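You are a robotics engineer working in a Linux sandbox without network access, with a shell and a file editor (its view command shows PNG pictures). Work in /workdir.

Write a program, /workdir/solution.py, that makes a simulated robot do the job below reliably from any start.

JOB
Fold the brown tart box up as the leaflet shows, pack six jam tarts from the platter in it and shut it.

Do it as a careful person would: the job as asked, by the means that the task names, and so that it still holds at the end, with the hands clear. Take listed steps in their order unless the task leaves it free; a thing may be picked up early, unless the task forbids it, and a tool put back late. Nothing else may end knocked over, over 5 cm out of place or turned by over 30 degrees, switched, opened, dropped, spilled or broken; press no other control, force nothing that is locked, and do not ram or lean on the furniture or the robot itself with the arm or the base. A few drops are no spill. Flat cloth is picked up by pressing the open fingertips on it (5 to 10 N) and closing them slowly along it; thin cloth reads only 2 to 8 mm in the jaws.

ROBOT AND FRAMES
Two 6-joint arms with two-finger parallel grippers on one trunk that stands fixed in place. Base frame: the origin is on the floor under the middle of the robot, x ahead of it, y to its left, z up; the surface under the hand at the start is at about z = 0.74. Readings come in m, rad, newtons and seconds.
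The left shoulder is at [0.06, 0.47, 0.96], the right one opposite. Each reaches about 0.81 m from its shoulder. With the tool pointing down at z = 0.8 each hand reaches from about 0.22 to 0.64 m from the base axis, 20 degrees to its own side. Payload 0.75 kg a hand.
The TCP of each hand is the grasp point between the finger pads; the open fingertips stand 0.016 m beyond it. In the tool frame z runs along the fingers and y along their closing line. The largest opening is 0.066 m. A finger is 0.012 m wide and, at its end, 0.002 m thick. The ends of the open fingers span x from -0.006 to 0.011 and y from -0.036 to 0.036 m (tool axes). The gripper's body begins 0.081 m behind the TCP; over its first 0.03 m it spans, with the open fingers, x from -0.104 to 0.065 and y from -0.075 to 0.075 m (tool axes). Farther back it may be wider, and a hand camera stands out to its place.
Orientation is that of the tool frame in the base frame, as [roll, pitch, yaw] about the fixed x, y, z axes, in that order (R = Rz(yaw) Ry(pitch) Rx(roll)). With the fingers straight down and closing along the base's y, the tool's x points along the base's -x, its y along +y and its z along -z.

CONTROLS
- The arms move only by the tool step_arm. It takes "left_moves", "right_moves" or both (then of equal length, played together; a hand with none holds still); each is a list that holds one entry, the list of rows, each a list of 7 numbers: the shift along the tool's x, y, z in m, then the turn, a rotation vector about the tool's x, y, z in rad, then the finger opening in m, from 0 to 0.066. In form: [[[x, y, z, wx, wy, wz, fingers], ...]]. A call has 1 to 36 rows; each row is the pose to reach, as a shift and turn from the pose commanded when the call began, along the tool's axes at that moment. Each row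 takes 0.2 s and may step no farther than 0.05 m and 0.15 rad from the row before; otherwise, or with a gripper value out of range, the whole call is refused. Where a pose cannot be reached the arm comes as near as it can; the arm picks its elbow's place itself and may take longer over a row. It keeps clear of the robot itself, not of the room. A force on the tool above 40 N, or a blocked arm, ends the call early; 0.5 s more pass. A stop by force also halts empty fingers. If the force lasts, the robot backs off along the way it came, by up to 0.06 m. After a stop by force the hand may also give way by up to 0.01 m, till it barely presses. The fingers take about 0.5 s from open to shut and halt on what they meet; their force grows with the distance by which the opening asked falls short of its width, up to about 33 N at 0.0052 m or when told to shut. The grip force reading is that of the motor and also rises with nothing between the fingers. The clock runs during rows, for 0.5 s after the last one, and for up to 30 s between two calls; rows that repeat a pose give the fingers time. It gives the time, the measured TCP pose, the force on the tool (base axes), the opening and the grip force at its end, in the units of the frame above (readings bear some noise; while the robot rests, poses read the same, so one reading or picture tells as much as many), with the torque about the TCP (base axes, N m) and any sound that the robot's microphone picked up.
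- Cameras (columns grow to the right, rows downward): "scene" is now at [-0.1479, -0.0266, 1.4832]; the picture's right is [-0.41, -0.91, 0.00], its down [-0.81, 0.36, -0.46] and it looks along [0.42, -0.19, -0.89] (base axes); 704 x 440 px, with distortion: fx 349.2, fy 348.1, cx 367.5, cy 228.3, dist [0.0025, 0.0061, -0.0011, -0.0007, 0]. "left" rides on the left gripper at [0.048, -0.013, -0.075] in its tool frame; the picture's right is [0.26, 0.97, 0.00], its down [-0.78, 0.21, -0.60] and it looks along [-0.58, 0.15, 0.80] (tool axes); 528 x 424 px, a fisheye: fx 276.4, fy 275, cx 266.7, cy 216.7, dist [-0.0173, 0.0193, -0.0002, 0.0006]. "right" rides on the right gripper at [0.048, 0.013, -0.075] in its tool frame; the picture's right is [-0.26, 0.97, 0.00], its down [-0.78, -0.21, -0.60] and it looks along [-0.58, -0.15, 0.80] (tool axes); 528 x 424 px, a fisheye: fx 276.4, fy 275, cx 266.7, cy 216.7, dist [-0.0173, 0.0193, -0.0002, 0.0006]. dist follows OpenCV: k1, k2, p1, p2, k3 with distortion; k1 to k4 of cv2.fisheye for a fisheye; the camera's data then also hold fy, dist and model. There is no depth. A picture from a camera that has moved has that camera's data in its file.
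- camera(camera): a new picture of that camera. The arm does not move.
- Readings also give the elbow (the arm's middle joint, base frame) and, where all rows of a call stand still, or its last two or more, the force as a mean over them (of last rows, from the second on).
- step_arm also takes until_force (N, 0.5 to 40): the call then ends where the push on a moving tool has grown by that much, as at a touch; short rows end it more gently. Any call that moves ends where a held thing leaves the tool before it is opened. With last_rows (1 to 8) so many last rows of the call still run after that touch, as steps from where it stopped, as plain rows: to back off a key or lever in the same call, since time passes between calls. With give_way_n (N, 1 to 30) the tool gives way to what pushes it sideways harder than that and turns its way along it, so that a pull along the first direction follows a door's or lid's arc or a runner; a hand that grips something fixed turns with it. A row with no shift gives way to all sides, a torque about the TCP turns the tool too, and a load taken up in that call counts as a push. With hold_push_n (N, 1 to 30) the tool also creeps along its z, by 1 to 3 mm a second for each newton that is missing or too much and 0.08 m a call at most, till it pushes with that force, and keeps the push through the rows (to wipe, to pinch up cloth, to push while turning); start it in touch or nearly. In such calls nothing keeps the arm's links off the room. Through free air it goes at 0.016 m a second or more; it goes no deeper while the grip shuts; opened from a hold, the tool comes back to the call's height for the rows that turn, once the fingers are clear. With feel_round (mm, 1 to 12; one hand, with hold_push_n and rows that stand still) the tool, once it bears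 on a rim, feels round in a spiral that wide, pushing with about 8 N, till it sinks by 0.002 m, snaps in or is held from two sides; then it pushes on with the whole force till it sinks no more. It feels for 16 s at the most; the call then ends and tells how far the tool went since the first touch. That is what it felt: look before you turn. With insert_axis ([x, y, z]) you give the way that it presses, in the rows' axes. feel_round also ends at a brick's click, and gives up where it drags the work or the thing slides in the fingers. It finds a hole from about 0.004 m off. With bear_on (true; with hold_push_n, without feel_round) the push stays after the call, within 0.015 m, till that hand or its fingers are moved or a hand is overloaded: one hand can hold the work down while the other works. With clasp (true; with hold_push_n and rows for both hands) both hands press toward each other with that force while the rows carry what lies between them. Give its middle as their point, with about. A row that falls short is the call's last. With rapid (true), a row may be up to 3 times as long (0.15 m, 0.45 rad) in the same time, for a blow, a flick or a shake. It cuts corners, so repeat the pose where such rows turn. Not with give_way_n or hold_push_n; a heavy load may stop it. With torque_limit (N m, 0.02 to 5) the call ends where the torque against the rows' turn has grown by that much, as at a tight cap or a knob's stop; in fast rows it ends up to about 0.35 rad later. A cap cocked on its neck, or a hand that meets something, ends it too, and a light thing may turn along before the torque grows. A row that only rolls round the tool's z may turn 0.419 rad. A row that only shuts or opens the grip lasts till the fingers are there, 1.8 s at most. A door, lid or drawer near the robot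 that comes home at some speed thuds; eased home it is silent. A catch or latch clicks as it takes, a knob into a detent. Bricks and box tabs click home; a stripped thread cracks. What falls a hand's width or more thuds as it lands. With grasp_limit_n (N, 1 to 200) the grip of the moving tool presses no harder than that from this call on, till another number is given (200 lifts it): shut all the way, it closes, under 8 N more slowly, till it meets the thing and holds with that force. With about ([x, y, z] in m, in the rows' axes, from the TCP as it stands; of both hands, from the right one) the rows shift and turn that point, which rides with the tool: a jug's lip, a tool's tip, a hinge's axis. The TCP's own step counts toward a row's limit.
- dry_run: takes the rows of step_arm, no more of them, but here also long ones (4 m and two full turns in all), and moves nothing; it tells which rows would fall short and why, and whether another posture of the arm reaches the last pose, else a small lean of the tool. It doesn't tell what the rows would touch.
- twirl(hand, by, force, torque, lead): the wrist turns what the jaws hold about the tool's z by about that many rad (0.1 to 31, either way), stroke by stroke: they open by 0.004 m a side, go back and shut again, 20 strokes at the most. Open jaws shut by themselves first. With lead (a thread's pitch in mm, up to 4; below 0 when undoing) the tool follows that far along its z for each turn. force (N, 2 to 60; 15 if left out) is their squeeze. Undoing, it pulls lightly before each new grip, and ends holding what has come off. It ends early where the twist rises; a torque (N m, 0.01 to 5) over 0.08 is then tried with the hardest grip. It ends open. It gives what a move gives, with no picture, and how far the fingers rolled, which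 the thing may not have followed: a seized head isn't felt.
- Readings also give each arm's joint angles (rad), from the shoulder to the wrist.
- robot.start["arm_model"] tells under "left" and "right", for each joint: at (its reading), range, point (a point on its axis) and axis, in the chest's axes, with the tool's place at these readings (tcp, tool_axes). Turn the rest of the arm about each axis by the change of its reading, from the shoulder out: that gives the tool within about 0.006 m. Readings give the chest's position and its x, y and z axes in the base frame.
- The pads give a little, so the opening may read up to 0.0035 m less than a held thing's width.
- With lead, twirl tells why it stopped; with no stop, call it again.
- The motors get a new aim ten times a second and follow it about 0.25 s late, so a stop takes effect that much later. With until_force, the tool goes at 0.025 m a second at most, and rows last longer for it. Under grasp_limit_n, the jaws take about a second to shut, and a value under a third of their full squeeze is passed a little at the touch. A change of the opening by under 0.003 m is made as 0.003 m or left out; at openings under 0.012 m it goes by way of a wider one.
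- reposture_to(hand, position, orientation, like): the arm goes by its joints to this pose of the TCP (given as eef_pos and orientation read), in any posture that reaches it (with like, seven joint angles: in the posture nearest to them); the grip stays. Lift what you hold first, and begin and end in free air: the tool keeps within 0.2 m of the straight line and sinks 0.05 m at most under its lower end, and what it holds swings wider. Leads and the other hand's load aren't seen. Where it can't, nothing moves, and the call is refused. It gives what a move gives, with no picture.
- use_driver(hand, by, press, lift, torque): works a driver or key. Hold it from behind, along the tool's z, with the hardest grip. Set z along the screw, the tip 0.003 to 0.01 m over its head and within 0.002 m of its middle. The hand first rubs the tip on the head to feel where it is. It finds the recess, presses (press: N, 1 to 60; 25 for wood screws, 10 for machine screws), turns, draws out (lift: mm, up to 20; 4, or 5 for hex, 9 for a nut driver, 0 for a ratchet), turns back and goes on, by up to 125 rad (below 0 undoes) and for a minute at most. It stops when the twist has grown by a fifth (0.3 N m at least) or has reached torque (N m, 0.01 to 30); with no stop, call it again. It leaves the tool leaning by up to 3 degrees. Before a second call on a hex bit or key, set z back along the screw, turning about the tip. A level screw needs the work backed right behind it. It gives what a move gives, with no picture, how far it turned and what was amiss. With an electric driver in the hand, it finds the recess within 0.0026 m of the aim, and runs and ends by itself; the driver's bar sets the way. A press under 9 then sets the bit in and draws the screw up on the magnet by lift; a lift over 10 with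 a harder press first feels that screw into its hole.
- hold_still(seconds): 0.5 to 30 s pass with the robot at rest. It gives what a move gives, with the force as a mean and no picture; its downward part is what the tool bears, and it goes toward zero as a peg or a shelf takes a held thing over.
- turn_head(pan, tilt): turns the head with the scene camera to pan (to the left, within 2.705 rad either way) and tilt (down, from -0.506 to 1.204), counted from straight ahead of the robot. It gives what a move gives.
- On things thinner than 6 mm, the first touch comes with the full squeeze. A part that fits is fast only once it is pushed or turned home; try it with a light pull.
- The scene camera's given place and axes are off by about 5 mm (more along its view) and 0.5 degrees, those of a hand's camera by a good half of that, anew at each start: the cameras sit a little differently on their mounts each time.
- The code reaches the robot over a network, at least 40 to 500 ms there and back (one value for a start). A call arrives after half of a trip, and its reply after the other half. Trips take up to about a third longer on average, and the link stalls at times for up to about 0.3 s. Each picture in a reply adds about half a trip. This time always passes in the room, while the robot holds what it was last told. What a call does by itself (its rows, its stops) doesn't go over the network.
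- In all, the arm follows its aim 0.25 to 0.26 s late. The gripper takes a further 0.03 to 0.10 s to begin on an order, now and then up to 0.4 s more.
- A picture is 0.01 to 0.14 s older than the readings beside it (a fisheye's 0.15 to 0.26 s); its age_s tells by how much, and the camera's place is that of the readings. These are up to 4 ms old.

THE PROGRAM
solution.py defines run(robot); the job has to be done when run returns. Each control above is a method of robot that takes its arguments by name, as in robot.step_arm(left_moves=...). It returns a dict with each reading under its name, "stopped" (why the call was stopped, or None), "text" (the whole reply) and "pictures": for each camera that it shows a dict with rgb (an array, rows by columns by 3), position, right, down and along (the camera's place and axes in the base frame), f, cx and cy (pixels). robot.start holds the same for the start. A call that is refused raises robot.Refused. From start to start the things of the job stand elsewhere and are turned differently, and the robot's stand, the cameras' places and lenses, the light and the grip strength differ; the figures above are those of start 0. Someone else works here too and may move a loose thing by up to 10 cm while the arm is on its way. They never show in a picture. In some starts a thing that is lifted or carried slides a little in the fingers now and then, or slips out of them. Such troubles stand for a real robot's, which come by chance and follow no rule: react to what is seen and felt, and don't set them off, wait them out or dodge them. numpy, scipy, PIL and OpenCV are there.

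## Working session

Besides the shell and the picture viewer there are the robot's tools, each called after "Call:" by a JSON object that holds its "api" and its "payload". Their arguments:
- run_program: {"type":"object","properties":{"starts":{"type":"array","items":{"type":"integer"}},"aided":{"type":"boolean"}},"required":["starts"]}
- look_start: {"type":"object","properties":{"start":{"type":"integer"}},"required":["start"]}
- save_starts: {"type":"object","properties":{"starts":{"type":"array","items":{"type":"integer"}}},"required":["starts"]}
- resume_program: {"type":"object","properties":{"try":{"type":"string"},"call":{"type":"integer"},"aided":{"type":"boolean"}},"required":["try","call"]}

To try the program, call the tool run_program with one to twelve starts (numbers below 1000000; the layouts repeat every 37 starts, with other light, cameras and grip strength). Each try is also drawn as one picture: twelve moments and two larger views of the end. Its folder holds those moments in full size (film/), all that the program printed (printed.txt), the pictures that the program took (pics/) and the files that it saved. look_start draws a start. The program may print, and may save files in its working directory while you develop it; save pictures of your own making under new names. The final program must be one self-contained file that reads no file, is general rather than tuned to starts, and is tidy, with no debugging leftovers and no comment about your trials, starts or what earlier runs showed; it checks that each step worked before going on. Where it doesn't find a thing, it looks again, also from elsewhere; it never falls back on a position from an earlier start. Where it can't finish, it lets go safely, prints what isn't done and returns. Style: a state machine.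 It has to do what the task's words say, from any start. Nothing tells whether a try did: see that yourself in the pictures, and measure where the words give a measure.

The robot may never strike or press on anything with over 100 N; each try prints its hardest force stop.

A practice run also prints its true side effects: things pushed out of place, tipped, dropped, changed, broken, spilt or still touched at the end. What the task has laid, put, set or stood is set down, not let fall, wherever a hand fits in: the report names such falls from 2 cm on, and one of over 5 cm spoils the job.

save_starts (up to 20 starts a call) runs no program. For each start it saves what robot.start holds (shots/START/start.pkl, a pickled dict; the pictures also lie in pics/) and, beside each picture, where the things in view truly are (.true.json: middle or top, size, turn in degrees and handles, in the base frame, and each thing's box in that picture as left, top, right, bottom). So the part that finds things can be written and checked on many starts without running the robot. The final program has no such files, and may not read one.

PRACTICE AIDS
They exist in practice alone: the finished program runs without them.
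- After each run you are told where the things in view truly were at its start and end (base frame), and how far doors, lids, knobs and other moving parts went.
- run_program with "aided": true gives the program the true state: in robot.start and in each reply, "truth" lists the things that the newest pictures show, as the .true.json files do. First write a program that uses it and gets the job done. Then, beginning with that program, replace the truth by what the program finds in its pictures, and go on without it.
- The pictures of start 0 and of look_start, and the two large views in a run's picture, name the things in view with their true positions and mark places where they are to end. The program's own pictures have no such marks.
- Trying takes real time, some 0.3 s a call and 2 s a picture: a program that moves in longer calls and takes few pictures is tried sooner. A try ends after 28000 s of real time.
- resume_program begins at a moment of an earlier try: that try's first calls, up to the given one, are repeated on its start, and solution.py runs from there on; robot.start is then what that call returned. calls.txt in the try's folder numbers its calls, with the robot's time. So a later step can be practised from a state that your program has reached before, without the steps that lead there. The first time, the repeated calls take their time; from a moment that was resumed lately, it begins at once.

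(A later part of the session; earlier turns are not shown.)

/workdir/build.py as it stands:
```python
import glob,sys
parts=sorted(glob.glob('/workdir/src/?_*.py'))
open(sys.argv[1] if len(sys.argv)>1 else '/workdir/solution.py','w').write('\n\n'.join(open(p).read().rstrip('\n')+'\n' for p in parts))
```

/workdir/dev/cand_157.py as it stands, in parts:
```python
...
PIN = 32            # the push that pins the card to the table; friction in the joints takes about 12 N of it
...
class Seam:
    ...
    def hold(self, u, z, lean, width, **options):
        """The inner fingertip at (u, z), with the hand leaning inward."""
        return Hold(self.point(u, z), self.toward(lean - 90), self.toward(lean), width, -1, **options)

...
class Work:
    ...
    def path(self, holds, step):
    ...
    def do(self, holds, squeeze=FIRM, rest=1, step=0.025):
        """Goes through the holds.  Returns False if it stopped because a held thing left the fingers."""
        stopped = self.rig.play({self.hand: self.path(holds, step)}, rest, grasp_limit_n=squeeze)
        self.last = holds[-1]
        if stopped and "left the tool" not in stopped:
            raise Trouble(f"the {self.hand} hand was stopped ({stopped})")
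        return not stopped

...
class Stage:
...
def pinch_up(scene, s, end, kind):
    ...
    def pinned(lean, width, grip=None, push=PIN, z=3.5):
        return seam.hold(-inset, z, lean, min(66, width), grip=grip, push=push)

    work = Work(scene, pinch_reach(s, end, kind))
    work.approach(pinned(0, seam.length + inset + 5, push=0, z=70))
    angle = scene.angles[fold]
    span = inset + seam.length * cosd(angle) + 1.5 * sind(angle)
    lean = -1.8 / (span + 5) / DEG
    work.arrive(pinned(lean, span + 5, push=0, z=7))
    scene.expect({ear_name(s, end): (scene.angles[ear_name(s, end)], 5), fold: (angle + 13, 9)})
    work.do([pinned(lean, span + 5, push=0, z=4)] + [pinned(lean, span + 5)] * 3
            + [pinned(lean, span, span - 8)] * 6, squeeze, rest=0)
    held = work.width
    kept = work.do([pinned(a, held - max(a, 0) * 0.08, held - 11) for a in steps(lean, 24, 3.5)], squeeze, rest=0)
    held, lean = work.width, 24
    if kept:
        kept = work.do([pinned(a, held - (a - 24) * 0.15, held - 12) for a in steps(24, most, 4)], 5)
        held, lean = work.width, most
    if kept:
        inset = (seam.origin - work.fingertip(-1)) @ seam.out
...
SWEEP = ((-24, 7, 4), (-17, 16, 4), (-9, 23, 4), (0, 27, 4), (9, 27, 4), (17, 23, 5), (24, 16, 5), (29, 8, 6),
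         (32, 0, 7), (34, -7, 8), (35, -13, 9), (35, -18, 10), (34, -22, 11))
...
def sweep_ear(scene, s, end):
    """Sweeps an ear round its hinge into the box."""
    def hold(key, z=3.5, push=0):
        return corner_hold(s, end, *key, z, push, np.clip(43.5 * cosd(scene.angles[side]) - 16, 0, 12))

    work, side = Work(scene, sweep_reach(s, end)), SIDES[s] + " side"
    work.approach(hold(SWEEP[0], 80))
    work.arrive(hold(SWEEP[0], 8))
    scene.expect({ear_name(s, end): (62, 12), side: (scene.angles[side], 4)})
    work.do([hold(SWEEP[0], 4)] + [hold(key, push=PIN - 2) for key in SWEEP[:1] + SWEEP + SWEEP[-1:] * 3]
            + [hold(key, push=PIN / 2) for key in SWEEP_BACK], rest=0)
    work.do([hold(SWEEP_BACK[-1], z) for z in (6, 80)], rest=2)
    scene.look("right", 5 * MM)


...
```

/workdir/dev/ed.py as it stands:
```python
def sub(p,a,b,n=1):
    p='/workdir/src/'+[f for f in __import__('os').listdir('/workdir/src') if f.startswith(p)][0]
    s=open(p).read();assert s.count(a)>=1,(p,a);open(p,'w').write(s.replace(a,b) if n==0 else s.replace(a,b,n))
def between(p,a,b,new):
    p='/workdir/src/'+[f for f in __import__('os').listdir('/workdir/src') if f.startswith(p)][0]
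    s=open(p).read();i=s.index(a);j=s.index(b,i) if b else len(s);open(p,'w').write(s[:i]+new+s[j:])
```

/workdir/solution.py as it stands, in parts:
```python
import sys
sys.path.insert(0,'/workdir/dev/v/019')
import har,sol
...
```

```bash
cd /workdir; python - <<'E'
import sys
sys.path.insert(0,'/workdir/dev')
from ed import *
sub('k','''    work.do([pinned(lean, span + 5, push=0, z=4)] + [pinned(lean, span + 5)] * 3
            + [pinned(lean, span, span - 8)] * 6, squeeze, rest=0)''','''    work.do([pinned(lean, span + 5, push=0, z=4)] + [pinned(lean, span + 5, push=PIN / 2)] * 2
            + [pinned(lean, span + 5)] * 3 + [pinned(lean, span, span - 8)] * 6, squeeze, rest=0)''')
sub('k','''    work.do([hold(SWEEP[0], 4)] + [hold(key, push=PIN - 2) for key in SWEEP[:1] + SWEEP + SWEEP[-1:] * 3]
''','''    work.do([hold(SWEEP[0], 4), hold(SWEEP[0], push=PIN / 2)]
            + [hold(key, push=PIN - 2) for key in SWEEP[:1] + SWEEP + SWEEP[-1:] * 3]
''')
E
awk 'length>120' src/*.py; python build.py; diff solution.py dev/cand_157.py; cd t; (python mock.py "[136,164,171]+list(range(11,24))" > /tmp/m1.txt 2>&1 &) ; sleep 3; python mock.py "list(range(24,37))+[141,100,101]" > /tmp/m2.txt 2>&1; sleep 25; cut -c1-150 /tmp/m1.txt /tmp/m2.txt
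```

```text
1657c1657
<             if suits(scene, needed) and (attempt or gap > 0.009 or any(map(scene.holds, scene.tarts))):
---
>             if suits(scene, needed) and (attempt or gap > 0.009):
1873,1874c1873,1874
<     work.do([pinned(lean, span + 5, push=0, z=4)] + [pinned(lean, span + 5, push=PIN / 2)] * 2
<             + [pinned(lean, span + 5)] * 3 + [pinned(lean, span, span - 8)] * 6, squeeze, rest=0)
---
>     work.do([pinned(lean, span + 5, push=0, z=4)] + [pinned(lean, span + 5)] * 3
>             + [pinned(lean, span, span - 8)] * 6, squeeze, rest=0)
1896,1897c1896,1897
<     return Reach("right", [seam.hold(-3, 70, 0, 52), seam.hold(-3, 5, 0, 52), seam.on_flap(82, 12),
<                            seam.on_flap(115, 20), seam.on_flap(137, 15)])
---
>     return Reach("right", [seam.hold(-3, 70, 0, 52), seam.hold(-3, 5, 0, 52), seam.on_flap(115, 20),
>                            seam.on_flap(137, 15)])
1947,1948c1947
<     work.do([hold(SWEEP[0], 4), hold(SWEEP[0], push=PIN / 2)]
<             + [hold(key, push=PIN - 2) for key in SWEEP[:1] + SWEEP + SWEEP[-1:] * 3]
---
>     work.do([hold(SWEEP[0], 4)] + [hold(key, push=PIN - 2) for key in SWEEP[:1] + SWEEP + SWEEP[-1:] * 3]
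2607c2606
<     for lean in [lean for lean in (0, 10, 17, 24, 31, 37, 43) if lean <= steepest]:
---
>     for lean in [lean for lean in (0, 10, 17, 24, 31, 37) if lean <= steepest]:
2619,2621c2618
<     """Fills the spots that the left hand can't reach first, handing tarts on by way of spots that both reach.
< 
<     A tart that is too far off for that is first fetched nearer on the platter."""
---
>     """Fills the spots that the left hand can't reach first, handing tarts on by way of spots that both reach."""
2649,2652d2645
<     for start, spot in itertools.product(loose, sorted(filter(vacant, on_platter), key=from_left)[:6]):
<         move = from_left(spot) < from_left(start) - 0.04 and plan_move(scene, "left", start, spot, 43)
<         if move:
<             return move
136 ok clock 1132 cpu 21 pics 160 tartmoves 13 raise_(425,-210,-6) break_(425,-275,-3) break_(410,-190,-10) fold_l(405,-155,-0)
164 ok clock 1085 cpu 20 pics 160 tartmoves 11 raise_(410,-225,-1) break_(425,-275,-3) break_(410,-190,-10) fold_l(405,-155,-0)
171 ok clock 1126 cpu 24 pics 164 tartmoves 12 learn_(383,-165,15) raise_(425,-210,-6) break_(425,-275,-3) break_(410,-190,-10) fold_l(405,-155,-0)
11 ok clock 1056 cpu 15 pics 160 tartmoves 9 raise_(410,-225,-6) break_(425,-275,-3) break_(395,-205,-15) fold_l(405,-155,-0)
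12 ok clock 1060 cpu 15 pics 162 tartmoves 9 learn_(351,-302,-34) raise_(410,-225,-1) break_(425,-275,-3) break_(410,-190,-10) fold_l(405,-155,-0)
13 ok clock 1141 cpu 26 pics 163 tartmoves 10 raise_(425,-240,-6) fold_e(410,-255,-6) break_(425,-275,-3) PUSHp[ 0. 40.] break_(425,-190,-10) fold_l(4
14 ok clock 1042 cpu 16 pics 164 tartmoves 8 raise_(425,-240,-6) break_(410,-275,-3) break_(425,-190,-10) fold_l(405,-170,-0) pack_t(385,-140,-3)
15 ok clock 1070 cpu 15 pics 160 tartmoves 10 raise_(425,-225,-6) break_(425,-275,-3) break_(410,-190,-10) fold_l(405,-155,-0)
16 ok clock 1109 cpu 18 pics 164 tartmoves 11 learn_(304,-135,10) raise_(425,-210,-6) break_(425,-275,-3) break_(410,-190,-10) fold_l(405,-155,-0)
17 ok clock 1118 cpu 16 pics 164 tartmoves 11 learn_(423,-102,-1) raise_(425,-210,-6) break_(425,-275,-3) break_(425,-190,-10) fold_l(405,-155,-0)
18 ok clock 1109 cpu 22 pics 160 tartmoves 11 raise_(425,-210,-6) break_(425,-275,-3) break_(410,-190,-10) fold_l(405,-155,-0)
19 ok clock 1092 cpu 21 pics 165 tartmoves 8 learn_(337,-247,-4) raise_(425,-225,-6) break_(425,-275,-3) PUSHp[ 0. 40.] break_(410,-190,-10) fold_l(40
20 ok clock 1101 cpu 20 pics 160 tartmoves 11 raise_(425,-210,-6) break_(425,-275,-3) break_(410,-190,-10) fold_l(405,-155,-0)
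21 ok clock 1050 cpu 16 pics 160 tartmoves 9 raise_(425,-210,-6) break_(425,-275,-3) break_(410,-190,-10) fold_l(405,-155,-0)
22 ok clock 1069 cpu 15 pics 160 tartmoves 10 learn_(412,-203,5) break_(425,-275,-3) break_(425,-190,-10) fold_l(405,-155,-0)
23 ok clock 1093 cpu 18 pics 158 tartmoves 11 raise_(425,-210,-6) break_(425,-275,-3) break_(425,-190,-10) fold_l(405,-155,-0)
24 ok clock 1093 cpu 20 pics 158 tartmoves 11 raise_(425,-210,-6) break_(425,-275,-3) break_(425,-190,-10) fold_l(405,-155,-0)
25 ok clock 1061 cpu 19 pics 164 tartmoves 9 learn_(345,-200,3) raise_(425,-210,-6) break_(425,-275,-3) break_(410,-190,-10) fold_l(405,-155,-0)
26 ok clock 1089 cpu 22 pics 164 tartmoves 10 learn_(441,-139,-27) raise_(425,-210,-6) break_(425,-275,-3) break_(410,-190,-10) fold_l(405,-155,-0)
27 ok clock 1071 cpu 21 pics 158 tartmoves 10 raise_(425,-210,-6) break_(425,-275,-3) break_(410,-190,-10) fold_l(405,-155,-0)
28 ok clock 1060 cpu 15 pics 156 tartmoves 10 raise_(425,-225,-6) break_(425,-275,-3) break_(425,-190,-10) fold_l(405,-155,-0)
29 ok clock 1104 cpu 22 pics 160 tartmoves 11 raise_(425,-210,-6) break_(425,-275,-3) break_(410,-190,-10) fold_l(405,-155,-0)
30 ok clock 1107 cpu 22 pics 169 tartmoves 8 learn_(428,-324,-3) raise_(440,-240,-6) fold_e(425,-255,-1) break_(425,-285,-1) PUSHp[ 0. 40.] close_(410
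31 ok clock 1109 cpu 22 pics 160 tartmoves 11 raise_(425,-210,-6) break_(425,-275,-3) break_(410,-190,-10) fold_l(405,-155,-0)
32 ok clock 1045 cpu 15 pics 156 tartmoves 9 raise_(410,-225,-1) break_(425,-275,-3) break_(395,-205,-15) fold_l(405,-155,-0)
33 ok clock 1162 cpu 43 pics 164 tartmoves 9 PUSHl[40. -4.] PUSHp[ 0. 40.] raise_(410,-210,-11) fold_e(395,-210,-6) break_(380,-275,-8) break_(395,-19
34 ok clock 1064 cpu 16 pics 164 tartmoves 9 learn_(297,-198,6) raise_(410,-225,-6) break_(425,-275,-3) break_(410,-190,-10) fold_l(405,-155,-0)
35 ok clock 1101 cpu 15 pics 160 tartmoves 11 raise_(425,-225,-6) break_(425,-275,-3) break_(425,-190,-10) fold_l(405,-155,-0)
36 ok clock 1022 cpu 15 pics 160 tartmoves 8 raise_(425,-225,-6) break_(425,-275,-3) break_(395,-205,-15) fold_l(405,-155,-0)
141 ok clock 1129 cpu 31 pics 177 tartmoves 8 learn_(357,-286,-23) raise_(395,-285,-1) break_(350,-285,-7) break_(425,-290,-3) break_(425,-320,-3) PUS
100 ok clock 1075 cpu 14 pics 160 tartmoves 10 raise_(425,-210,-6) break_(425,-275,-3) break_(425,-190,-10) fold_l(405,-155,-0)
101 ok clock 1049 cpu 18 pics 154 tartmoves 10 break_(425,-275,-3) break_(410,-190,-10) fold_l(405,-155,-0)
```

```bash
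cd /workdir; cp solution.py dev/cand_159.py
```

```text
(no output)
```

Call:
{"api": "run_program", "payload": {"starts": [76,77,79,80,82,83,85,86,88,104,107,109]}}

```text
start 76: the program ran to its end; ended at 1434 s after 682 calls; force stops 0; side effects: none; picture: runs/159_start76/film.png
truly, at the start (base frame, m): brown tart box middle [0.364, -0.248, 0.741], turned -178.0 degrees; jam tart middle [0.324, 0.174, 0.761], turned 148.0 degrees; brown tart box inside top [0.364, -0.25, 0.743], turned -178.0 degrees; jam tart middle [0.498, 0.214, 0.761], turned 138.0 degrees; jam tart middle [0.432, 0.111, 0.761], turned 108.0 degrees; jam tart middle [0.513, 0.132, 0.761], turned 150.0 degrees; jam tart middle [0.408, 0.195, 0.761], turned 125.0 degrees; jam tart middle [0.341, 0.089, 0.761], turned -176.0 degrees; brown tart box front wall middle [0.359, -0.125, 0.741], turned to -0.0 degrees (shut 90.0, open 0.0); brown tart box wall top middle [0.358, -0.1, 0.741], turned to 0.0 degrees (shut 90.0, open 0.0); brown tart box inner wall middle [0.357, -0.075, 0.741], turned to 0.0 degrees (shut 90.0, open 0.0); brown tart box right front ear middle [0.241, -0.128, 0.741], turned to 0.0 degrees (shut 90.0, open 0.0); platter middle [0.419, 0.152, 0.745], turned 104.0 degrees; brown tart box left front ear middle [0.477, -0.118, 0.741], turned to 0.0 degrees (shut 90.0, open 0.0); brown tart box right side middle [0.246, -0.253, 0.741], turned to 0.0 degrees (shut 90.0, open 0.0); brown tart box left side middle [0.482, -0.243, 0.741], turned to 0.0 degrees (shut 90.0, open 0.0)
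truly, at the end (base frame, m): brown tart box inside top [0.39, -0.158, 0.743], turned 178.0 degrees; brown tart box back wall middle [0.387, -0.258, 0.763], turned to 87.3 degrees (shut 90.0, open 0.0); brown tart box lid middle [0.39, -0.163, 0.781], turned to 94.7 degrees (shut 90.0, open 0.0); brown tart box right lid wing middle [0.298, -0.158, 0.764], turned to 91.7 degrees (shut 90.0, open 0.0); brown tart box right side middle [0.293, -0.153, 0.763], turned to 89.4 degrees (shut 90.0, open 0.0)
truly, parts that move: brown tart box front wall turns from 90 (shut) to 0 (open) degrees: -0 at the start, -0 to 90.7 on the way, 89.4 at the end; brown tart box wall top turns from 90 (shut) to 0 (open) degrees: 0 at the start, 0 to 80 on the way, 79.7 at the end; brown tart box inner wall turns from 90 (shut) to 0 (open) degrees: 0 at the start, 0 to 130.8 on the way, 99.2 at the end; brown tart box right front ear turns from 90 (shut) to 0 (open) degrees: 0 at the start, -0.9 to 90 on the way, 89.5 at the end; brown tart box left front ear turns from 90 (shut) to 0 (open) degrees: 0 at the start, -1.7 to 90.1 on the way, 89.5 at the end; brown tart box right side turns from 90 (shut) to 0 (open) degrees: 0 at the start, -0.1 to 134.9 on the way, 89.4 at the end; brown tart box left side turns from 90 (shut) to 0 (open) degrees: 0 at the start, -0.1 to 136.4 on the way, 89.4 at the end; brown tart box back wall turns from 90 (shut) to 0 (open) degrees: -0 at the start, -2.5 to 90.6 on the way, 87.3 at the end
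Trying again, as the left hand slid off the inner wall.

start 77: the program ran to its end; ended at 1524 s after 760 calls; force stops 0; side effects: none; picture: runs/159_start77/film.png
truly, at the start (base frame, m): brown tart box middle [0.439, -0.213, 0.742], turned 173.0 degrees; jam tart middle [0.573, 0.11, 0.761], turned 18.0 degrees; brown tart box inside top [0.438, -0.215, 0.743], turned 173.0 degrees; jam tart middle [0.577, 0.196, 0.761], turned 42.0 degrees; jam tart middle [0.566, 0.019, 0.761], turned 32.0 degrees; jam tart middle [0.491, 0.204, 0.761], turned 78.0 degrees; jam tart middle [0.486, 0.111, 0.761], turned 2.0 degrees; jam tart middle [0.483, 0.027, 0.761], turned 43.0 degrees; brown tart box right front ear middle [0.338, -0.074, 0.742], turned to 0.0 degrees (shut 90.0, open 0.0); brown tart box right side middle [0.321, -0.198, 0.742], turned to 0.0 degrees (shut 90.0, open 0.0); platter middle [0.529, 0.111, 0.745], turned -3.0 degrees; brown tart box front wall middle [0.454, -0.091, 0.742], turned to -0.1 degrees (shut 90.0, open 0.0); brown tart box wall top middle [0.458, -0.067, 0.742], turned to -0.0 degrees (shut 90.0, open 0.0); brown tart box inner wall middle [0.461, -0.042, 0.742], turned to -0.0 degrees (shut 90.0, open 0.0); brown tart box right back ear middle [0.306, -0.32, 0.742], turned to 0.0 degrees (shut 90.0, open 0.0); brown tart box back wall middle [0.423, -0.336, 0.742], turned to 0.0 degrees (shut 90.0, open 0.0)
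truly, at the end (base frame, m): brown tart box inside top [0.397, -0.159, 0.743], turned 180.0 degrees; brown tart box back wall middle [0.396, -0.26, 0.763], turned to 87.2 degrees (shut 90.0, open 0.0); brown tart box lid middle [0.397, -0.165, 0.781], turned to 94.7 degrees (shut 90.0, open 0.0); brown tart box right lid wing middle [0.306, -0.161, 0.764], turned to 92.1 degrees (shut 90.0, open 0.0); brown tart box right side middle [0.301, -0.157, 0.763], turned to 89.4 degrees (shut 90.0, open 0.0)
truly, parts that move: brown tart box right front ear turns from 90 (shut) to 0 (open) degrees: 0 at the start, -1.4 to 90 on the way, 89.5 at the end; brown tart box right side turns from 90 (shut) to 0 (open) degrees: 0 at the start, 0 to 135 on the way, 89.4 at the end; brown tart box front wall turns from 90 (shut) to 0 (open) degrees: -0.1 at the start, -0.1 to 90.7 on the way, 89.3 at the end; brown tart box wall top turns from 90 (shut) to 0 (open) degrees: -0 at the start, -0 to 86.1 on the way, 86 at the end; brown tart box inner wall turns from 90 (shut) to 0 (open) degrees: -0 at the start, -0 to 124.4 on the way, 93.2 at the end; brown tart box right back ear turns from 90 (shut) to 0 (open) degrees: 0 at the start, -0.1 to 165 on the way, 88.9 at the end; brown tart box back wall turns from 90 (shut) to 0 (open) degrees: 0 at the start, -2.5 to 90.6 on the way, 87.2 at the end; brown tart box left front ear turns from 90 (shut) to 0 (open) degrees: 0 at the start, -0.3 to 90 on the way, 89.5 at the end

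start 79: the program ran to its end; ended at 1112 s after 631 calls; force stops 0; side effects: none; picture: runs/159_start79/film.png
truly, at the start (base frame, m): brown tart box middle [0.441, -0.23, 0.741], turned -170.0 degrees; jam tart middle [0.372, 0.073, 0.761], turned -71.0 degrees; brown tart box inside top [0.441, -0.232, 0.743], turned -170.0 degrees; jam tart middle [0.465, 0.156, 0.761], turned -12.0 degrees; jam tart middle [0.288, 0.162, 0.761], turned -46.0 degrees; jam tart middle [0.458, 0.07, 0.761], turned -48.0 degrees; jam tart middle [0.28, 0.08, 0.761], turned -58.0 degrees; jam tart middle [0.372, 0.16, 0.761], turned -88.0 degrees; brown tart box right side middle [0.324, -0.25, 0.741], turned to 0.0 degrees (shut 90.0, open 0.0); platter middle [0.373, 0.117, 0.745], turned -92.0 degrees; brown tart box front wall middle [0.42, -0.109, 0.741], turned to -0.0 degrees (shut 90.0, open 0.0); brown tart box right front ear middle [0.303, -0.127, 0.741], turned to 0.0 degrees (shut 90.0, open 0.0); brown tart box wall top middle [0.416, -0.084, 0.741], turned to 0.0 degrees (shut 90.0, open 0.0); brown tart box inner wall middle [0.412, -0.06, 0.741], turned to 0.0 degrees (shut 90.0, open 0.0); brown tart box back wall middle [0.461, -0.352, 0.741], turned to -0.0 degrees (shut 90.0, open 0.0); brown tart box left side middle [0.557, -0.211, 0.741], turned to 0.0 degrees (shut 90.0, open 0.0)
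truly, at the end (base frame, m): brown tart box inside top [0.395, -0.16, 0.743], turned 178.0 degrees; brown tart box back wall middle [0.392, -0.261, 0.763], turned to 87.2 degrees (shut 90.0, open 0.0); brown tart box lid middle [0.395, -0.165, 0.781], turned to 94.7 degrees (shut 90.0, open 0.0); brown tart box right lid wing middle [0.303, -0.16, 0.764], turned to 90.8 degrees (shut 90.0, open 0.0); brown tart box right side middle [0.298, -0.155, 0.763], turned to 89.4 degrees (shut 90.0, open 0.0)
truly, parts that move: brown tart box right side turns from 90 (shut) to 0 (open) degrees: 0 at the start, -0.1 to 134.9 on the way, 89.4 at the end; brown tart box front wall turns from 90 (shut) to 0 (open) degrees: -0 at the start, -0 to 90.7 on the way, 89.3 at the end; brown tart box right front ear turns from 90 (shut) to 0 (open) degrees: 0 at the start, -0.7 to 91.4 on the way, 89.5 at the end; brown tart box wall top turns from 90 (shut) to 0 (open) degrees: 0 at the start, 0 to 88.3 on the way, 87.6 at the end; brown tart box inner wall turns from 90 (shut) to 0 (open) degrees: 0 at the start, 0 to 125.7 on the way, 91.6 at the end; brown tart box back wall turns from 90 (shut) to 0 (open) degrees: -0 at the start, -2.4 to 90.6 on the way, 87.2 at the end; brown tart box left side turns from 90 (shut) to 0 (open) degrees: 0 at the start, -0.1 to 135.3 on the way, 89.4 at the end; brown tart box right back ear turns from 90 (shut) to 0 (open) degrees: 0 at the start, 0 to 164.7 on the way, 87.8 at the end

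start 80: the program ran to its end; ended at 2278 s after 1392 calls; force stops 0; side effects: tart box left side is still touched; picture: runs/159_start80/film.png
truly, at the start (base frame, m): brown tart box middle [0.374, -0.241, 0.741], turned -170.0 degrees; jam tart middle [0.372, 0.052, 0.761], turned -72.0 degrees; brown tart box inside top [0.375, -0.243, 0.743], turned -170.0 degrees; jam tart middle [0.289, 0.142, 0.761], turned -46.0 degrees; jam tart middle [0.466, 0.135, 0.761], turned -12.0 degrees; jam tart middle [0.373, 0.14, 0.761], turned -88.0 degrees; jam tart middle [0.458, 0.049, 0.761], turned -48.0 degrees; jam tart middle [0.281, 0.06, 0.761], turned -58.0 degrees; brown tart box wall top middle [0.35, -0.095, 0.741], turned to 0.0 degrees (shut 90.0, open 0.0); brown tart box front wall middle [0.354, -0.12, 0.741], turned to -0.0 degrees (shut 90.0, open 0.0); brown tart box inner wall middle [0.346, -0.071, 0.741], turned to 0.0 degrees (shut 90.0, open 0.0); brown tart box right front ear middle [0.237, -0.137, 0.741], turned to 0.0 degrees (shut 90.0, open 0.0); brown tart box left front ear middle [0.47, -0.098, 0.741], turned to 0.0 degrees (shut 90.0, open 0.0); platter middle [0.373, 0.097, 0.745], turned -93.0 degrees; brown tart box right side middle [0.258, -0.261, 0.741], turned to 0.0 degrees (shut 90.0, open 0.0); brown tart box left side middle [0.491, -0.222, 0.741], turned to 0.0 degrees (shut 90.0, open 0.0)
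truly, at the end (base frame, m): brown tart box middle [0.244, -0.457, 0.852], turned 0.0 degrees; jam tart middle [0.372, 0.052, 0.761], turned -72.0 degrees; brown tart box inside top [0.245, -0.455, 0.853], turned 0.0 degrees; jam tart middle [0.289, 0.142, 0.761], turned -46.0 degrees; jam tart middle [0.466, 0.135, 0.761], turned -12.0 degrees; jam tart middle [0.373, 0.14, 0.761], turned -88.0 degrees; jam tart middle [0.458, 0.049, 0.761], turned -48.0 degrees; jam tart middle [0.281, 0.06, 0.761], turned -58.0 degrees; brown tart box left front ear middle [0.171, -0.575, 0.954], turned to 0.1 degrees (shut 90.0, open 0.0); brown tart box front wall middle [0.269, -0.573, 0.888], turned to 0.1 degrees (shut 90.0, open 0.0); brown tart box wall top middle [0.274, -0.596, 0.895], turned to 0.7 degrees (shut 90.0, open 0.0); brown tart box left side middle [0.146, -0.457, 0.918], turned to 1.0 degrees (shut 90.0, open 0.0); brown tart box inner wall middle [0.279, -0.618, 0.902], turned to 0.7 degrees (shut 90.0, open 0.0); brown tart box right front ear middle [0.365, -0.575, 0.82], turned to 0.6 degrees (shut 90.0, open 0.0); brown tart box left back ear middle [0.126, -0.341, 0.888], turned to 16.3 degrees (shut 90.0, open 0.0); brown tart box right side middle [0.34, -0.458, 0.783], turned to -8.1 degrees (shut 90.0, open 0.0)
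truly, parts that move: brown tart box wall top turns from 90 (shut) to 0 (open) degrees: 0 at the start, 0 to 1.1 on the way, 0.7 at the end; brown tart box front wall turns from 90 (shut) to 0 (open) degrees: -0 at the start, -0 to 0.3 on the way, 0.1 at the end; brown tart box inner wall turns from 90 (shut) to 0 (open) degrees: 0 at the start, 0 to 1.2 on the way, 0.7 at the end; brown tart box right front ear turns from 90 (shut) to 0 (open) degrees: 0 at the start, 0 to 1.3 on the way, 0.6 at the end; brown tart box left front ear turns from 90 (shut) to 0 (open) degrees: 0 at the start, 0 to 0.2 on the way, 0.1 at the end; brown tart box right side turns from 90 (shut) to 0 (open) degrees: 0 at the start, -8.7 to 20.4 on the way, -8.1 at the end; brown tart box left side turns from 90 (shut) to 0 (open) degrees: 0 at the start, 0 to 1.5 on the way, 1 at the end; brown tart box right lid wing turns from 90 (shut) to 0 (open) degrees: 0 at the start, 0 to 0.1 on the way, 0.1 at the end
 be found.
Going on, though the box can't be found.
Trying again, as the box can't be found.
Going on, though the box can't be found.
Trying again, as the box can't be found.
Going on, though the box can't be found.
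Trying again, as the box can't be found.
Going on, though the box can't be found.
Trying again, as the box can't be found.
Going on, though the box can't be found.
Trying again, as the box can't be found.
Going on, though the box can't be found.
Trying again, as the box can't be found.
Going on, though the box can't be found.
Trying again, as the box can't be found.
Going on, though the box can't be found.
Trying again, as the box can't be found.
Going on, though the box can't be found.
Trying again, as the box can't be found.
Going on, though the box can't be found.
Trying again, as the box can't be found.
Going on, though the box can't be found.
Trying again, as the box can't be found.
Going on, though the box can't be found.
Trying again, as the box can't be found.
Going on, though the box can't be found.
Trying again, as the box can't be found.
Going on, though the box can't be found.
Trying again, as the box can't be found.
Going on, though the box can't be found.
Trying again, as the box can't be found.
Going on, though the box can't be found.
Trying again, as the box can't be found.
Going on, though the box can't be found.
Trying again, as the box can't be found.
Going on, though the box can't be found.
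Trying again, as the box can't be found.
Going on, though the box can't be found.
Trying again, as the box can't be found.
Going on, though the box can't be found.
Trying again, as the box can't be found.
Going on, though the box can't be found.
Trying again, as the box can't be found.
Going on, though the box can't be found.
Trying again, as the box can't be found.
Going on, though the box can't be found.
Trying again, as the box can't be found.
Going on, though the box can't be found.
Trying again, as the box can't be found.
Going on, though the box can't be found.
Trying again, as the box can't be found.
Going on, though the box can't be found.
Trying again, as the box can't be found.
Going on, though the box can't be found.
Trying again, as the box can't be found.
Going on, though the box can't be found.
Trying again, as the box can't be found.
Going on, though the box can't be found.
Trying again, as the box can't be found.
Going on, though the box can't be found.
Giving up: the side walls are not up, and nothing after that is done.

start 82: the program ran to its end; ended at 1198 s after 711 calls; force stops 0; side effects: none; picture: runs/159_start82/film.png
truly, at the start (base frame, m): brown tart box middle [0.434, -0.112, 0.741], turned 176.0 degrees; jam tart middle [0.464, 0.347, 0.761], turned 64.0 degrees; brown tart box inside top [0.434, -0.114, 0.743], turned 176.0 degrees; jam tart middle [0.493, 0.266, 0.761], turned 40.0 degrees; jam tart middle [0.381, 0.322, 0.761], turned 100.0 degrees; jam tart middle [0.52, 0.178, 0.761], turned 54.0 degrees; jam tart middle [0.411, 0.234, 0.761], turned 24.0 degrees; jam tart middle [0.44, 0.156, 0.761], turned 66.0 degrees; brown tart box right front ear middle [0.324, 0.021, 0.741], turned to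 0.0 degrees (shut 90.0, open 0.0); brown tart box front wall middle [0.441, 0.011, 0.741], turned to -0.0 degrees (shut 90.0, open 0.0); brown tart box right side middle [0.316, -0.105, 0.741], turned to 0.0 degrees (shut 90.0, open 0.0); brown tart box wall top middle [0.443, 0.036, 0.741], turned to 0.0 degrees (shut 90.0, open 0.0); brown tart box inner wall middle [0.444, 0.06, 0.741], turned to 0.0 degrees (shut 90.0, open 0.0); brown tart box left front ear middle [0.559, 0.006, 0.741], turned to 0.0 degrees (shut 90.0, open 0.0); brown tart box right back ear middle [0.308, -0.227, 0.741], turned to 0.0 degrees (shut 90.0, open 0.0); platter middle [0.451, 0.25, 0.745], turned 19.0 degrees
truly, at the end (base frame, m): brown tart box inside top [0.399, -0.158, 0.743], turned 179.0 degrees; brown tart box back wall middle [0.397, -0.258, 0.763], turned to 87.2 degrees (shut 90.0, open 0.0); platter middle [0.451, 0.251, 0.745], turned 19.0 degrees; brown tart box lid middle [0.399, -0.163, 0.781], turned to 94.7 degrees (shut 90.0, open 0.0); brown tart box right lid wing middle [0.307, -0.159, 0.764], turned to 90.8 degrees (shut 90.0, open 0.0); brown tart box right side middle [0.302, -0.154, 0.763], turned to 89.4 degrees (shut 90.0, open 0.0)
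truly, parts that move: brown tart box right front ear turns from 90 (shut) to 0 (open) degrees: 0 at the start, 0 to 90 on the way, 89.5 at the end; brown tart box front wall turns from 90 (shut) to 0 (open) degrees: -0 at the start, -0 to 90.7 on the way, 89.3 at the end; brown tart box right side turns from 90 (shut) to 0 (open) degrees: 0 at the start, -0.1 to 130.2 on the way, 89.4 at the end; brown tart box wall top turns from 90 (shut) to 0 (open) degrees: 0 at the start, 0 to 86.5 on the way, 86.3 at the end; brown tart box inner wall turns from 90 (shut) to 0 (open) degrees: 0 at the start, 0 to 125.9 on the way, 92.9 at the end; brown tart box left front ear turns from 90 (shut) to 0 (open) degrees: 0 at the start, -1.4 to 90 on the way, 89.5 at the end; brown tart box right back ear turns from 90 (shut) to 0 (open) degrees: 0 at the start, 0 to 164.8 on the way, 89.3 at the end; brown tart box left side turns from 90 (shut) to 0 (open) degrees: 0 at the start, -0.1 to 135.7 on the way, 89.4 at the end
Trying again, as a tart isn't where it should be.

start 83: the program ran to its end; ended at 1186 s after 688 calls; force stops 0; side effects: none; picture: runs/159_start83/film.png
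truly, at the start (base frame, m): brown tart box middle [0.449, -0.116, 0.741], turned -163.0 degrees; jam tart middle [0.547, 0.129, 0.761], turned -123.0 degrees; brown tart box inside top [0.45, -0.118, 0.743], turned -163.0 degrees; jam tart middle [0.633, 0.144, 0.761], turned -87.0 degrees; jam tart middle [0.613, 0.236, 0.761], turned -163.0 degrees; jam tart middle [0.594, 0.317, 0.761], turned -121.0 degrees; jam tart middle [0.528, 0.214, 0.761], turned -147.0 degrees; jam tart middle [0.512, 0.304, 0.761], turned -133.0 degrees; brown tart box right front ear middle [0.3, -0.031, 0.741], turned to 0.0 degrees (shut 90.0, open 0.0); brown tart box right side middle [0.336, -0.151, 0.741], turned to 0.0 degrees (shut 90.0, open 0.0); brown tart box front wall middle [0.413, 0.002, 0.741], turned to -0.0 degrees (shut 90.0, open 0.0); brown tart box wall top middle [0.406, 0.025, 0.741], turned to 0.0 degrees (shut 90.0, open 0.0); brown tart box inner wall middle [0.398, 0.049, 0.741], turned to 0.0 degrees (shut 90.0, open 0.0); platter middle [0.572, 0.224, 0.745], turned -168.0 degrees; brown tart box right back ear middle [0.372, -0.268, 0.741], turned to 0.0 degrees (shut 90.0, open 0.0); brown tart box left front ear middle [0.525, 0.038, 0.741], turned to 0.0 degrees (shut 90.0, open 0.0)
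truly, at the end (base frame, m): brown tart box inside top [0.397, -0.157, 0.743], turned 179.0 degrees; brown tart box back wall middle [0.394, -0.258, 0.763], turned to 87.2 degrees (shut 90.0, open 0.0); brown tart box lid middle [0.397, -0.163, 0.781], turned to 94.7 degrees (shut 90.0, open 0.0); brown tart box right lid wing middle [0.305, -0.158, 0.764], turned to 89.9 degrees (shut 90.0, open 0.0); brown tart box right side middle [0.3, -0.153, 0.763], turned to 89.4 degrees (shut 90.0, open 0.0)
truly, parts that move: brown tart box right front ear turns from 90 (shut) to 0 (open) degrees: 0 at the start, -0.8 to 90 on the way, 89.5 at the end; brown tart box right side turns from 90 (shut) to 0 (open) degrees: 0 at the start, -0.1 to 135 on the way, 89.4 at the end; brown tart box front wall turns from 90 (shut) to 0 (open) degrees: -0 at the start, -0 to 90.7 on the way, 89.4 at the end; brown tart box wall top turns from 90 (shut) to 0 (open) degrees: 0 at the start, 0 to 83.7 on the way, 83 at the end; brown tart box inner wall turns from 90 (shut) to 0 (open) degrees: 0 at the start, 0 to 125.6 on the way, 96.1 at the end; brown tart box right back ear turns from 90 (shut) to 0 (open) degrees: 0 at the start, -0.2 to 163.9 on the way, 89.7 at the end; brown tart box left front ear turns from 90 (shut) to 0 (open) degrees: 0 at the start, -1.6 to 90 on the way, 89.5 at the end; brown tart box back wall turns from 90 (shut) to 0 (open) degrees: -0 at the start, -2.6 to 90.6 on the way, 87.2 at the end

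start 85: the program ran to its end; ended at 1189 s after 705 calls; force stops 1, the hardest at 40 N; side effects: none; picture: runs/159_start85/film.png
truly, at the start (base frame, m): brown tart box middle [0.378, -0.281, 0.741], turned 152.0 degrees; jam tart middle [0.452, 0.209, 0.761], turned -148.0 degrees; brown tart box inside top [0.377, -0.282, 0.743], turned 152.0 degrees; jam tart middle [0.348, 0.146, 0.761], turned -173.0 degrees; jam tart middle [0.41, 0.037, 0.761], turned -113.0 degrees; jam tart middle [0.327, 0.062, 0.761], turned -150.0 degrees; jam tart middle [0.433, 0.128, 0.761], turned 170.0 degrees; jam tart middle [0.373, 0.234, 0.761], turned -160.0 degrees; brown tart box right front ear middle [0.332, -0.115, 0.741], turned to 0.0 degrees (shut 90.0, open 0.0); brown tart box right side middle [0.273, -0.226, 0.741], turned to 0.0 degrees (shut 90.0, open 0.0); platter middle [0.391, 0.136, 0.745], turned 166.0 degrees; brown tart box wall top middle [0.447, -0.15, 0.741], turned to 0.0 degrees (shut 90.0, open 0.0); brown tart box front wall middle [0.435, -0.172, 0.741], turned to -0.0 degrees (shut 90.0, open 0.0); brown tart box inner wall middle [0.458, -0.128, 0.741], turned to 0.0 degrees (shut 90.0, open 0.0); brown tart box right back ear middle [0.216, -0.334, 0.741], turned to 0.0 degrees (shut 90.0, open 0.0); brown tart box left front ear middle [0.54, -0.225, 0.741], turned to 0.0 degrees (shut 90.0, open 0.0)
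truly, at the end (base frame, m): brown tart box inside top [0.388, -0.156, 0.743], turned 179.0 degrees; brown tart box back wall middle [0.387, -0.257, 0.763], turned to 87.2 degrees (shut 90.0, open 0.0); brown tart box lid middle [0.388, -0.161, 0.781], turned to 94.7 degrees (shut 90.0, open 0.0); brown tart box right lid wing middle [0.296, -0.158, 0.764], turned to 90.1 degrees (shut 90.0, open 0.0); brown tart box right side middle [0.291, -0.153, 0.763], turned to 89.4 degrees (shut 90.0, open 0.0)
truly, parts that move: brown tart box right front ear turns from 90 (shut) to 0 (open) degrees: 0 at the start, 0 to 90.1 on the way, 89.5 at the end; brown tart box right side turns from 90 (shut) to 0 (open) degrees: 0 at the start, 0 to 129.4 on the way, 89.4 at the end; brown tart box wall top turns from 90 (shut) to 0 (open) degrees: 0 at the start, 0 to 80.8 on the way, 80.7 at the end; brown tart box front wall turns from 90 (shut) to 0 (open) degrees: -0 at the start, -0 to 90.7 on the way, 89.4 at the end; brown tart box inner wall turns from 90 (shut) to 0 (open) degrees: 0 at the start, 0 to 134.6 on the way, 98.3 at the end; brown tart box right back ear turns from 90 (shut) to 0 (open) degrees: 0 at the start, 0 to 166.9 on the way, 87.4 at the end; brown tart box left front ear turns from 90 (shut) to 0 (open) degrees: 0 at the start, -1.4 to 90.9 on the way, 89.5 at the end; brown tart box lid turns from 90 (shut) to 0 (open) degrees: 0 at the start, -6.5 to 94.7 on the way, 94.7 at the end
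Trying again, as the right hand was stopped (stopped in row 4 (right hand): the force on the tool passed its limit at 40 N (the readings are from after the stop); the commanded pose is now the measured one).
Trying again, as a tart isn't where it should be.

start 86: the program ran to its end; ended at 1236 s after 661 calls; force stops 0; side effects: none; picture: runs/159_start86/film.png
truly, at the start (base frame, m): brown tart box middle [0.381, -0.302, 0.741], turned 146.0 degrees; jam tart middle [0.306, 0.094, 0.761], turned 19.0 degrees; brown tart box inside top [0.381, -0.304, 0.743], turned 146.0 degrees; jam tart middle [0.386, 0.252, 0.761], turned 54.0 degrees; jam tart middle [0.378, 0.052, 0.761], turned 7.0 degrees; jam tart middle [0.422, 0.132, 0.761], turned -6.0 degrees; jam tart middle [0.343, 0.169, 0.761], turned -23.0 degrees; jam tart middle [0.461, 0.209, 0.761], turned 17.0 degrees; platter middle [0.382, 0.152, 0.745], turned -27.0 degrees; brown tart box right front ear middle [0.355, -0.132, 0.741], turned to 0.0 degrees (shut 90.0, open 0.0); brown tart box right side middle [0.284, -0.236, 0.741], turned to 0.0 degrees (shut 90.0, open 0.0); brown tart box front wall middle [0.451, -0.201, 0.741], turned to -0.0 degrees (shut 90.0, open 0.0); brown tart box wall top middle [0.465, -0.18, 0.741], turned to 0.0 degrees (shut 90.0, open 0.0); brown tart box inner wall middle [0.479, -0.16, 0.741], turned to 0.0 degrees (shut 90.0, open 0.0); brown tart box right back ear middle [0.215, -0.337, 0.741], turned to 0.0 degrees (shut 90.0, open 0.0); brown tart box back wall middle [0.312, -0.404, 0.741], turned to -0.0 degrees (shut 90.0, open 0.0)
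truly, at the end (base frame, m): brown tart box inside top [0.396, -0.154, 0.743], turned 180.0 degrees; brown tart box back wall middle [0.396, -0.255, 0.763], turned to 87.2 degrees (shut 90.0, open 0.0); brown tart box lid middle [0.396, -0.16, 0.781], turned to 94.7 degrees (shut 90.0, open 0.0); brown tart box right lid wing middle [0.305, -0.157, 0.764], turned to 91.1 degrees (shut 90.0, open 0.0); brown tart box right side middle [0.3, -0.152, 0.763], turned to 89.4 degrees (shut 90.0, open 0.0)
truly, parts that move: brown tart box right front ear turns from 90 (shut) to 0 (open) degrees: 0 at the start, 0 to 90 on the way, 89.5 at the end; brown tart box right side turns from 90 (shut) to 0 (open) degrees: 0 at the start, 0 to 128.8 on the way, 89.4 at the end; brown tart box front wall turns from 90 (shut) to 0 (open) degrees: -0 at the start, -0 to 90.7 on the way, 89.4 at the end; brown tart box wall top turns from 90 (shut) to 0 (open) degrees: 0 at the start, 0 to 82 on the way, 81.9 at the end; brown tart box inner wall turns from 90 (shut) to 0 (open) degrees: 0 at the start, 0 to 132.6 on the way, 97.2 at the end; brown tart box right back ear turns from 90 (shut) to 0 (open) degrees: 0 at the start, 0 to 165.7 on the way, 88.6 at the end; brown tart box back wall turns from 90 (shut) to 0 (open) degrees: -0 at the start, -2.6 to 90.6 on the way, 87.2 at the end; brown tart box left front ear turns from 90 (shut) to 0 (open) degrees: 0 at the start, -1.7 to 90 on the way, 89.5 at the end

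start 88: the program ran to its end; ended at 1150 s after 673 calls; force stops 0; side effects: none; picture: runs/159_start88/film.png
truly, at the start (base frame, m): brown tart box middle [0.318, -0.251, 0.741], turned -172.0 degrees; jam tart middle [0.428, 0.145, 0.761], turned 134.0 degrees; brown tart box inside top [0.319, -0.252, 0.743], turned -172.0 degrees; jam tart middle [0.379, 0.03, 0.761], turned -167.0 degrees; jam tart middle [0.349, 0.111, 0.761], turned 157.0 degrees; jam tart middle [0.514, 0.178, 0.761], turned 147.0 degrees; jam tart middle [0.465, 0.066, 0.761], turned 117.0 degrees; jam tart middle [0.542, 0.099, 0.761], turned 159.0 degrees; brown tart box wall top middle [0.298, -0.104, 0.741], turned to 0.0 degrees (shut 90.0, open 0.0); brown tart box inner wall middle [0.294, -0.08, 0.741], turned to 0.0 degrees (shut 90.0, open 0.0); brown tart box front wall middle [0.301, -0.129, 0.741], turned to -0.0 degrees (shut 90.0, open 0.0); brown tart box left front ear middle [0.418, -0.11, 0.741], turned to 0.0 degrees (shut 90.0, open 0.0); brown tart box right front ear middle [0.184, -0.143, 0.741], turned to 0.0 degrees (shut 90.0, open 0.0); brown tart box left side middle [0.435, -0.234, 0.741], turned to 0.0 degrees (shut 90.0, open 0.0); brown tart box right side middle [0.201, -0.267, 0.741], turned to 0.0 degrees (shut 90.0, open 0.0); platter middle [0.446, 0.104, 0.745], turned 113.0 degrees
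truly, at the end (base frame, m): brown tart box inside top [0.399, -0.158, 0.743], turned 179.0 degrees; brown tart box back wall middle [0.397, -0.259, 0.763], turned to 87.2 degrees (shut 90.0, open 0.0); brown tart box lid middle [0.399, -0.163, 0.781], turned to 94.7 degrees (shut 90.0, open 0.0); brown tart box right lid wing middle [0.307, -0.159, 0.764], turned to 89.4 degrees (shut 90.0, open 0.0); brown tart box right side middle [0.302, -0.154, 0.763], turned to 89.4 degrees (shut 90.0, open 0.0)
truly, parts that move: brown tart box wall top turns from 90 (shut) to 0 (open) degrees: 0 at the start, 0 to 85.3 on the way, 85.1 at the end; brown tart box inner wall turns from 90 (shut) to 0 (open) degrees: 0 at the start, 0 to 126.5 on the way, 93.9 at the end; brown tart box front wall turns from 90 (shut) to 0 (open) degrees: -0 at the start, -0 to 90.7 on the way, 89.3 at the end; brown tart box left front ear turns from 90 (shut) to 0 (open) degrees: 0 at the start, -1.4 to 90.1 on the way, 89.5 at the end; brown tart box right front ear turns from 90 (shut) to 0 (open) degrees: 0 at the start, -1 to 90.4 on the way, 89.5 at the end; brown tart box left side turns from 90 (shut) to 0 (open) degrees: 0 at the start, -0.1 to 135.7 on the way, 89.4 at the end; brown tart box right side turns from 90 (shut) to 0 (open) degrees: 0 at the start, 0 to 135.3 on the way, 89.4 at the end; brown tart box lid turns from 90 (shut) to 0 (open) degrees: 0 at the start, -6.8 to 94.7 on the way, 94.7 at the end
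Trying again, as the left hand slid off the inner wall.

start 104: the program ran to its end; ended at 1298 s after 709 calls; force stops 0; side effects: none; picture: runs/159_start104/film.png
truly, at the start (base frame, m): brown tart box middle [0.443, -0.324, 0.741], turned 177.0 degrees; jam tart middle [0.47, 0.139, 0.761], turned 140.0 degrees; brown tart box inside top [0.443, -0.325, 0.743], turned 177.0 degrees; jam tart middle [0.298, 0.094, 0.761], turned 150.0 degrees; jam tart middle [0.408, 0.034, 0.761], turned 110.0 degrees; jam tart middle [0.318, 0.009, 0.761], turned -174.0 degrees; jam tart middle [0.381, 0.117, 0.761], turned 126.0 degrees; jam tart middle [0.488, 0.057, 0.761], turned 152.0 degrees; platter middle [0.394, 0.075, 0.745], turned 105.0 degrees; brown tart box right front ear middle [0.331, -0.193, 0.741], turned to 0.0 degrees (shut 90.0, open 0.0); brown tart box wall top middle [0.45, -0.176, 0.741], turned to 0.0 degrees (shut 90.0, open 0.0); brown tart box inner wall middle [0.451, -0.151, 0.741], turned to 0.0 degrees (shut 90.0, open 0.0); brown tart box front wall middle [0.448, -0.201, 0.741], turned to -0.0 degrees (shut 90.0, open 0.0); brown tart box right side middle [0.325, -0.318, 0.741], turned to 0.0 degrees (shut 90.0, open 0.0); brown tart box left front ear middle [0.566, -0.204, 0.741], turned to 0.0 degrees (shut 90.0, open 0.0); brown tart box right back ear middle [0.319, -0.441, 0.741], turned to 0.0 degrees (shut 90.0, open 0.0)
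truly, at the end (base frame, m): brown tart box inside top [0.392, -0.159, 0.743], turned 179.0 degrees; brown tart box back wall middle [0.39, -0.26, 0.763], turned to 87.3 degrees (shut 90.0, open 0.0); brown tart box lid middle [0.392, -0.165, 0.781], turned to 94.7 degrees (shut 90.0, open 0.0); brown tart box right lid wing middle [0.301, -0.161, 0.764], turned to 93.0 degrees (shut 90.0, open 0.0); brown tart box right side middle [0.295, -0.156, 0.763], turned to 89.4 degrees (shut 90.0, open 0.0)
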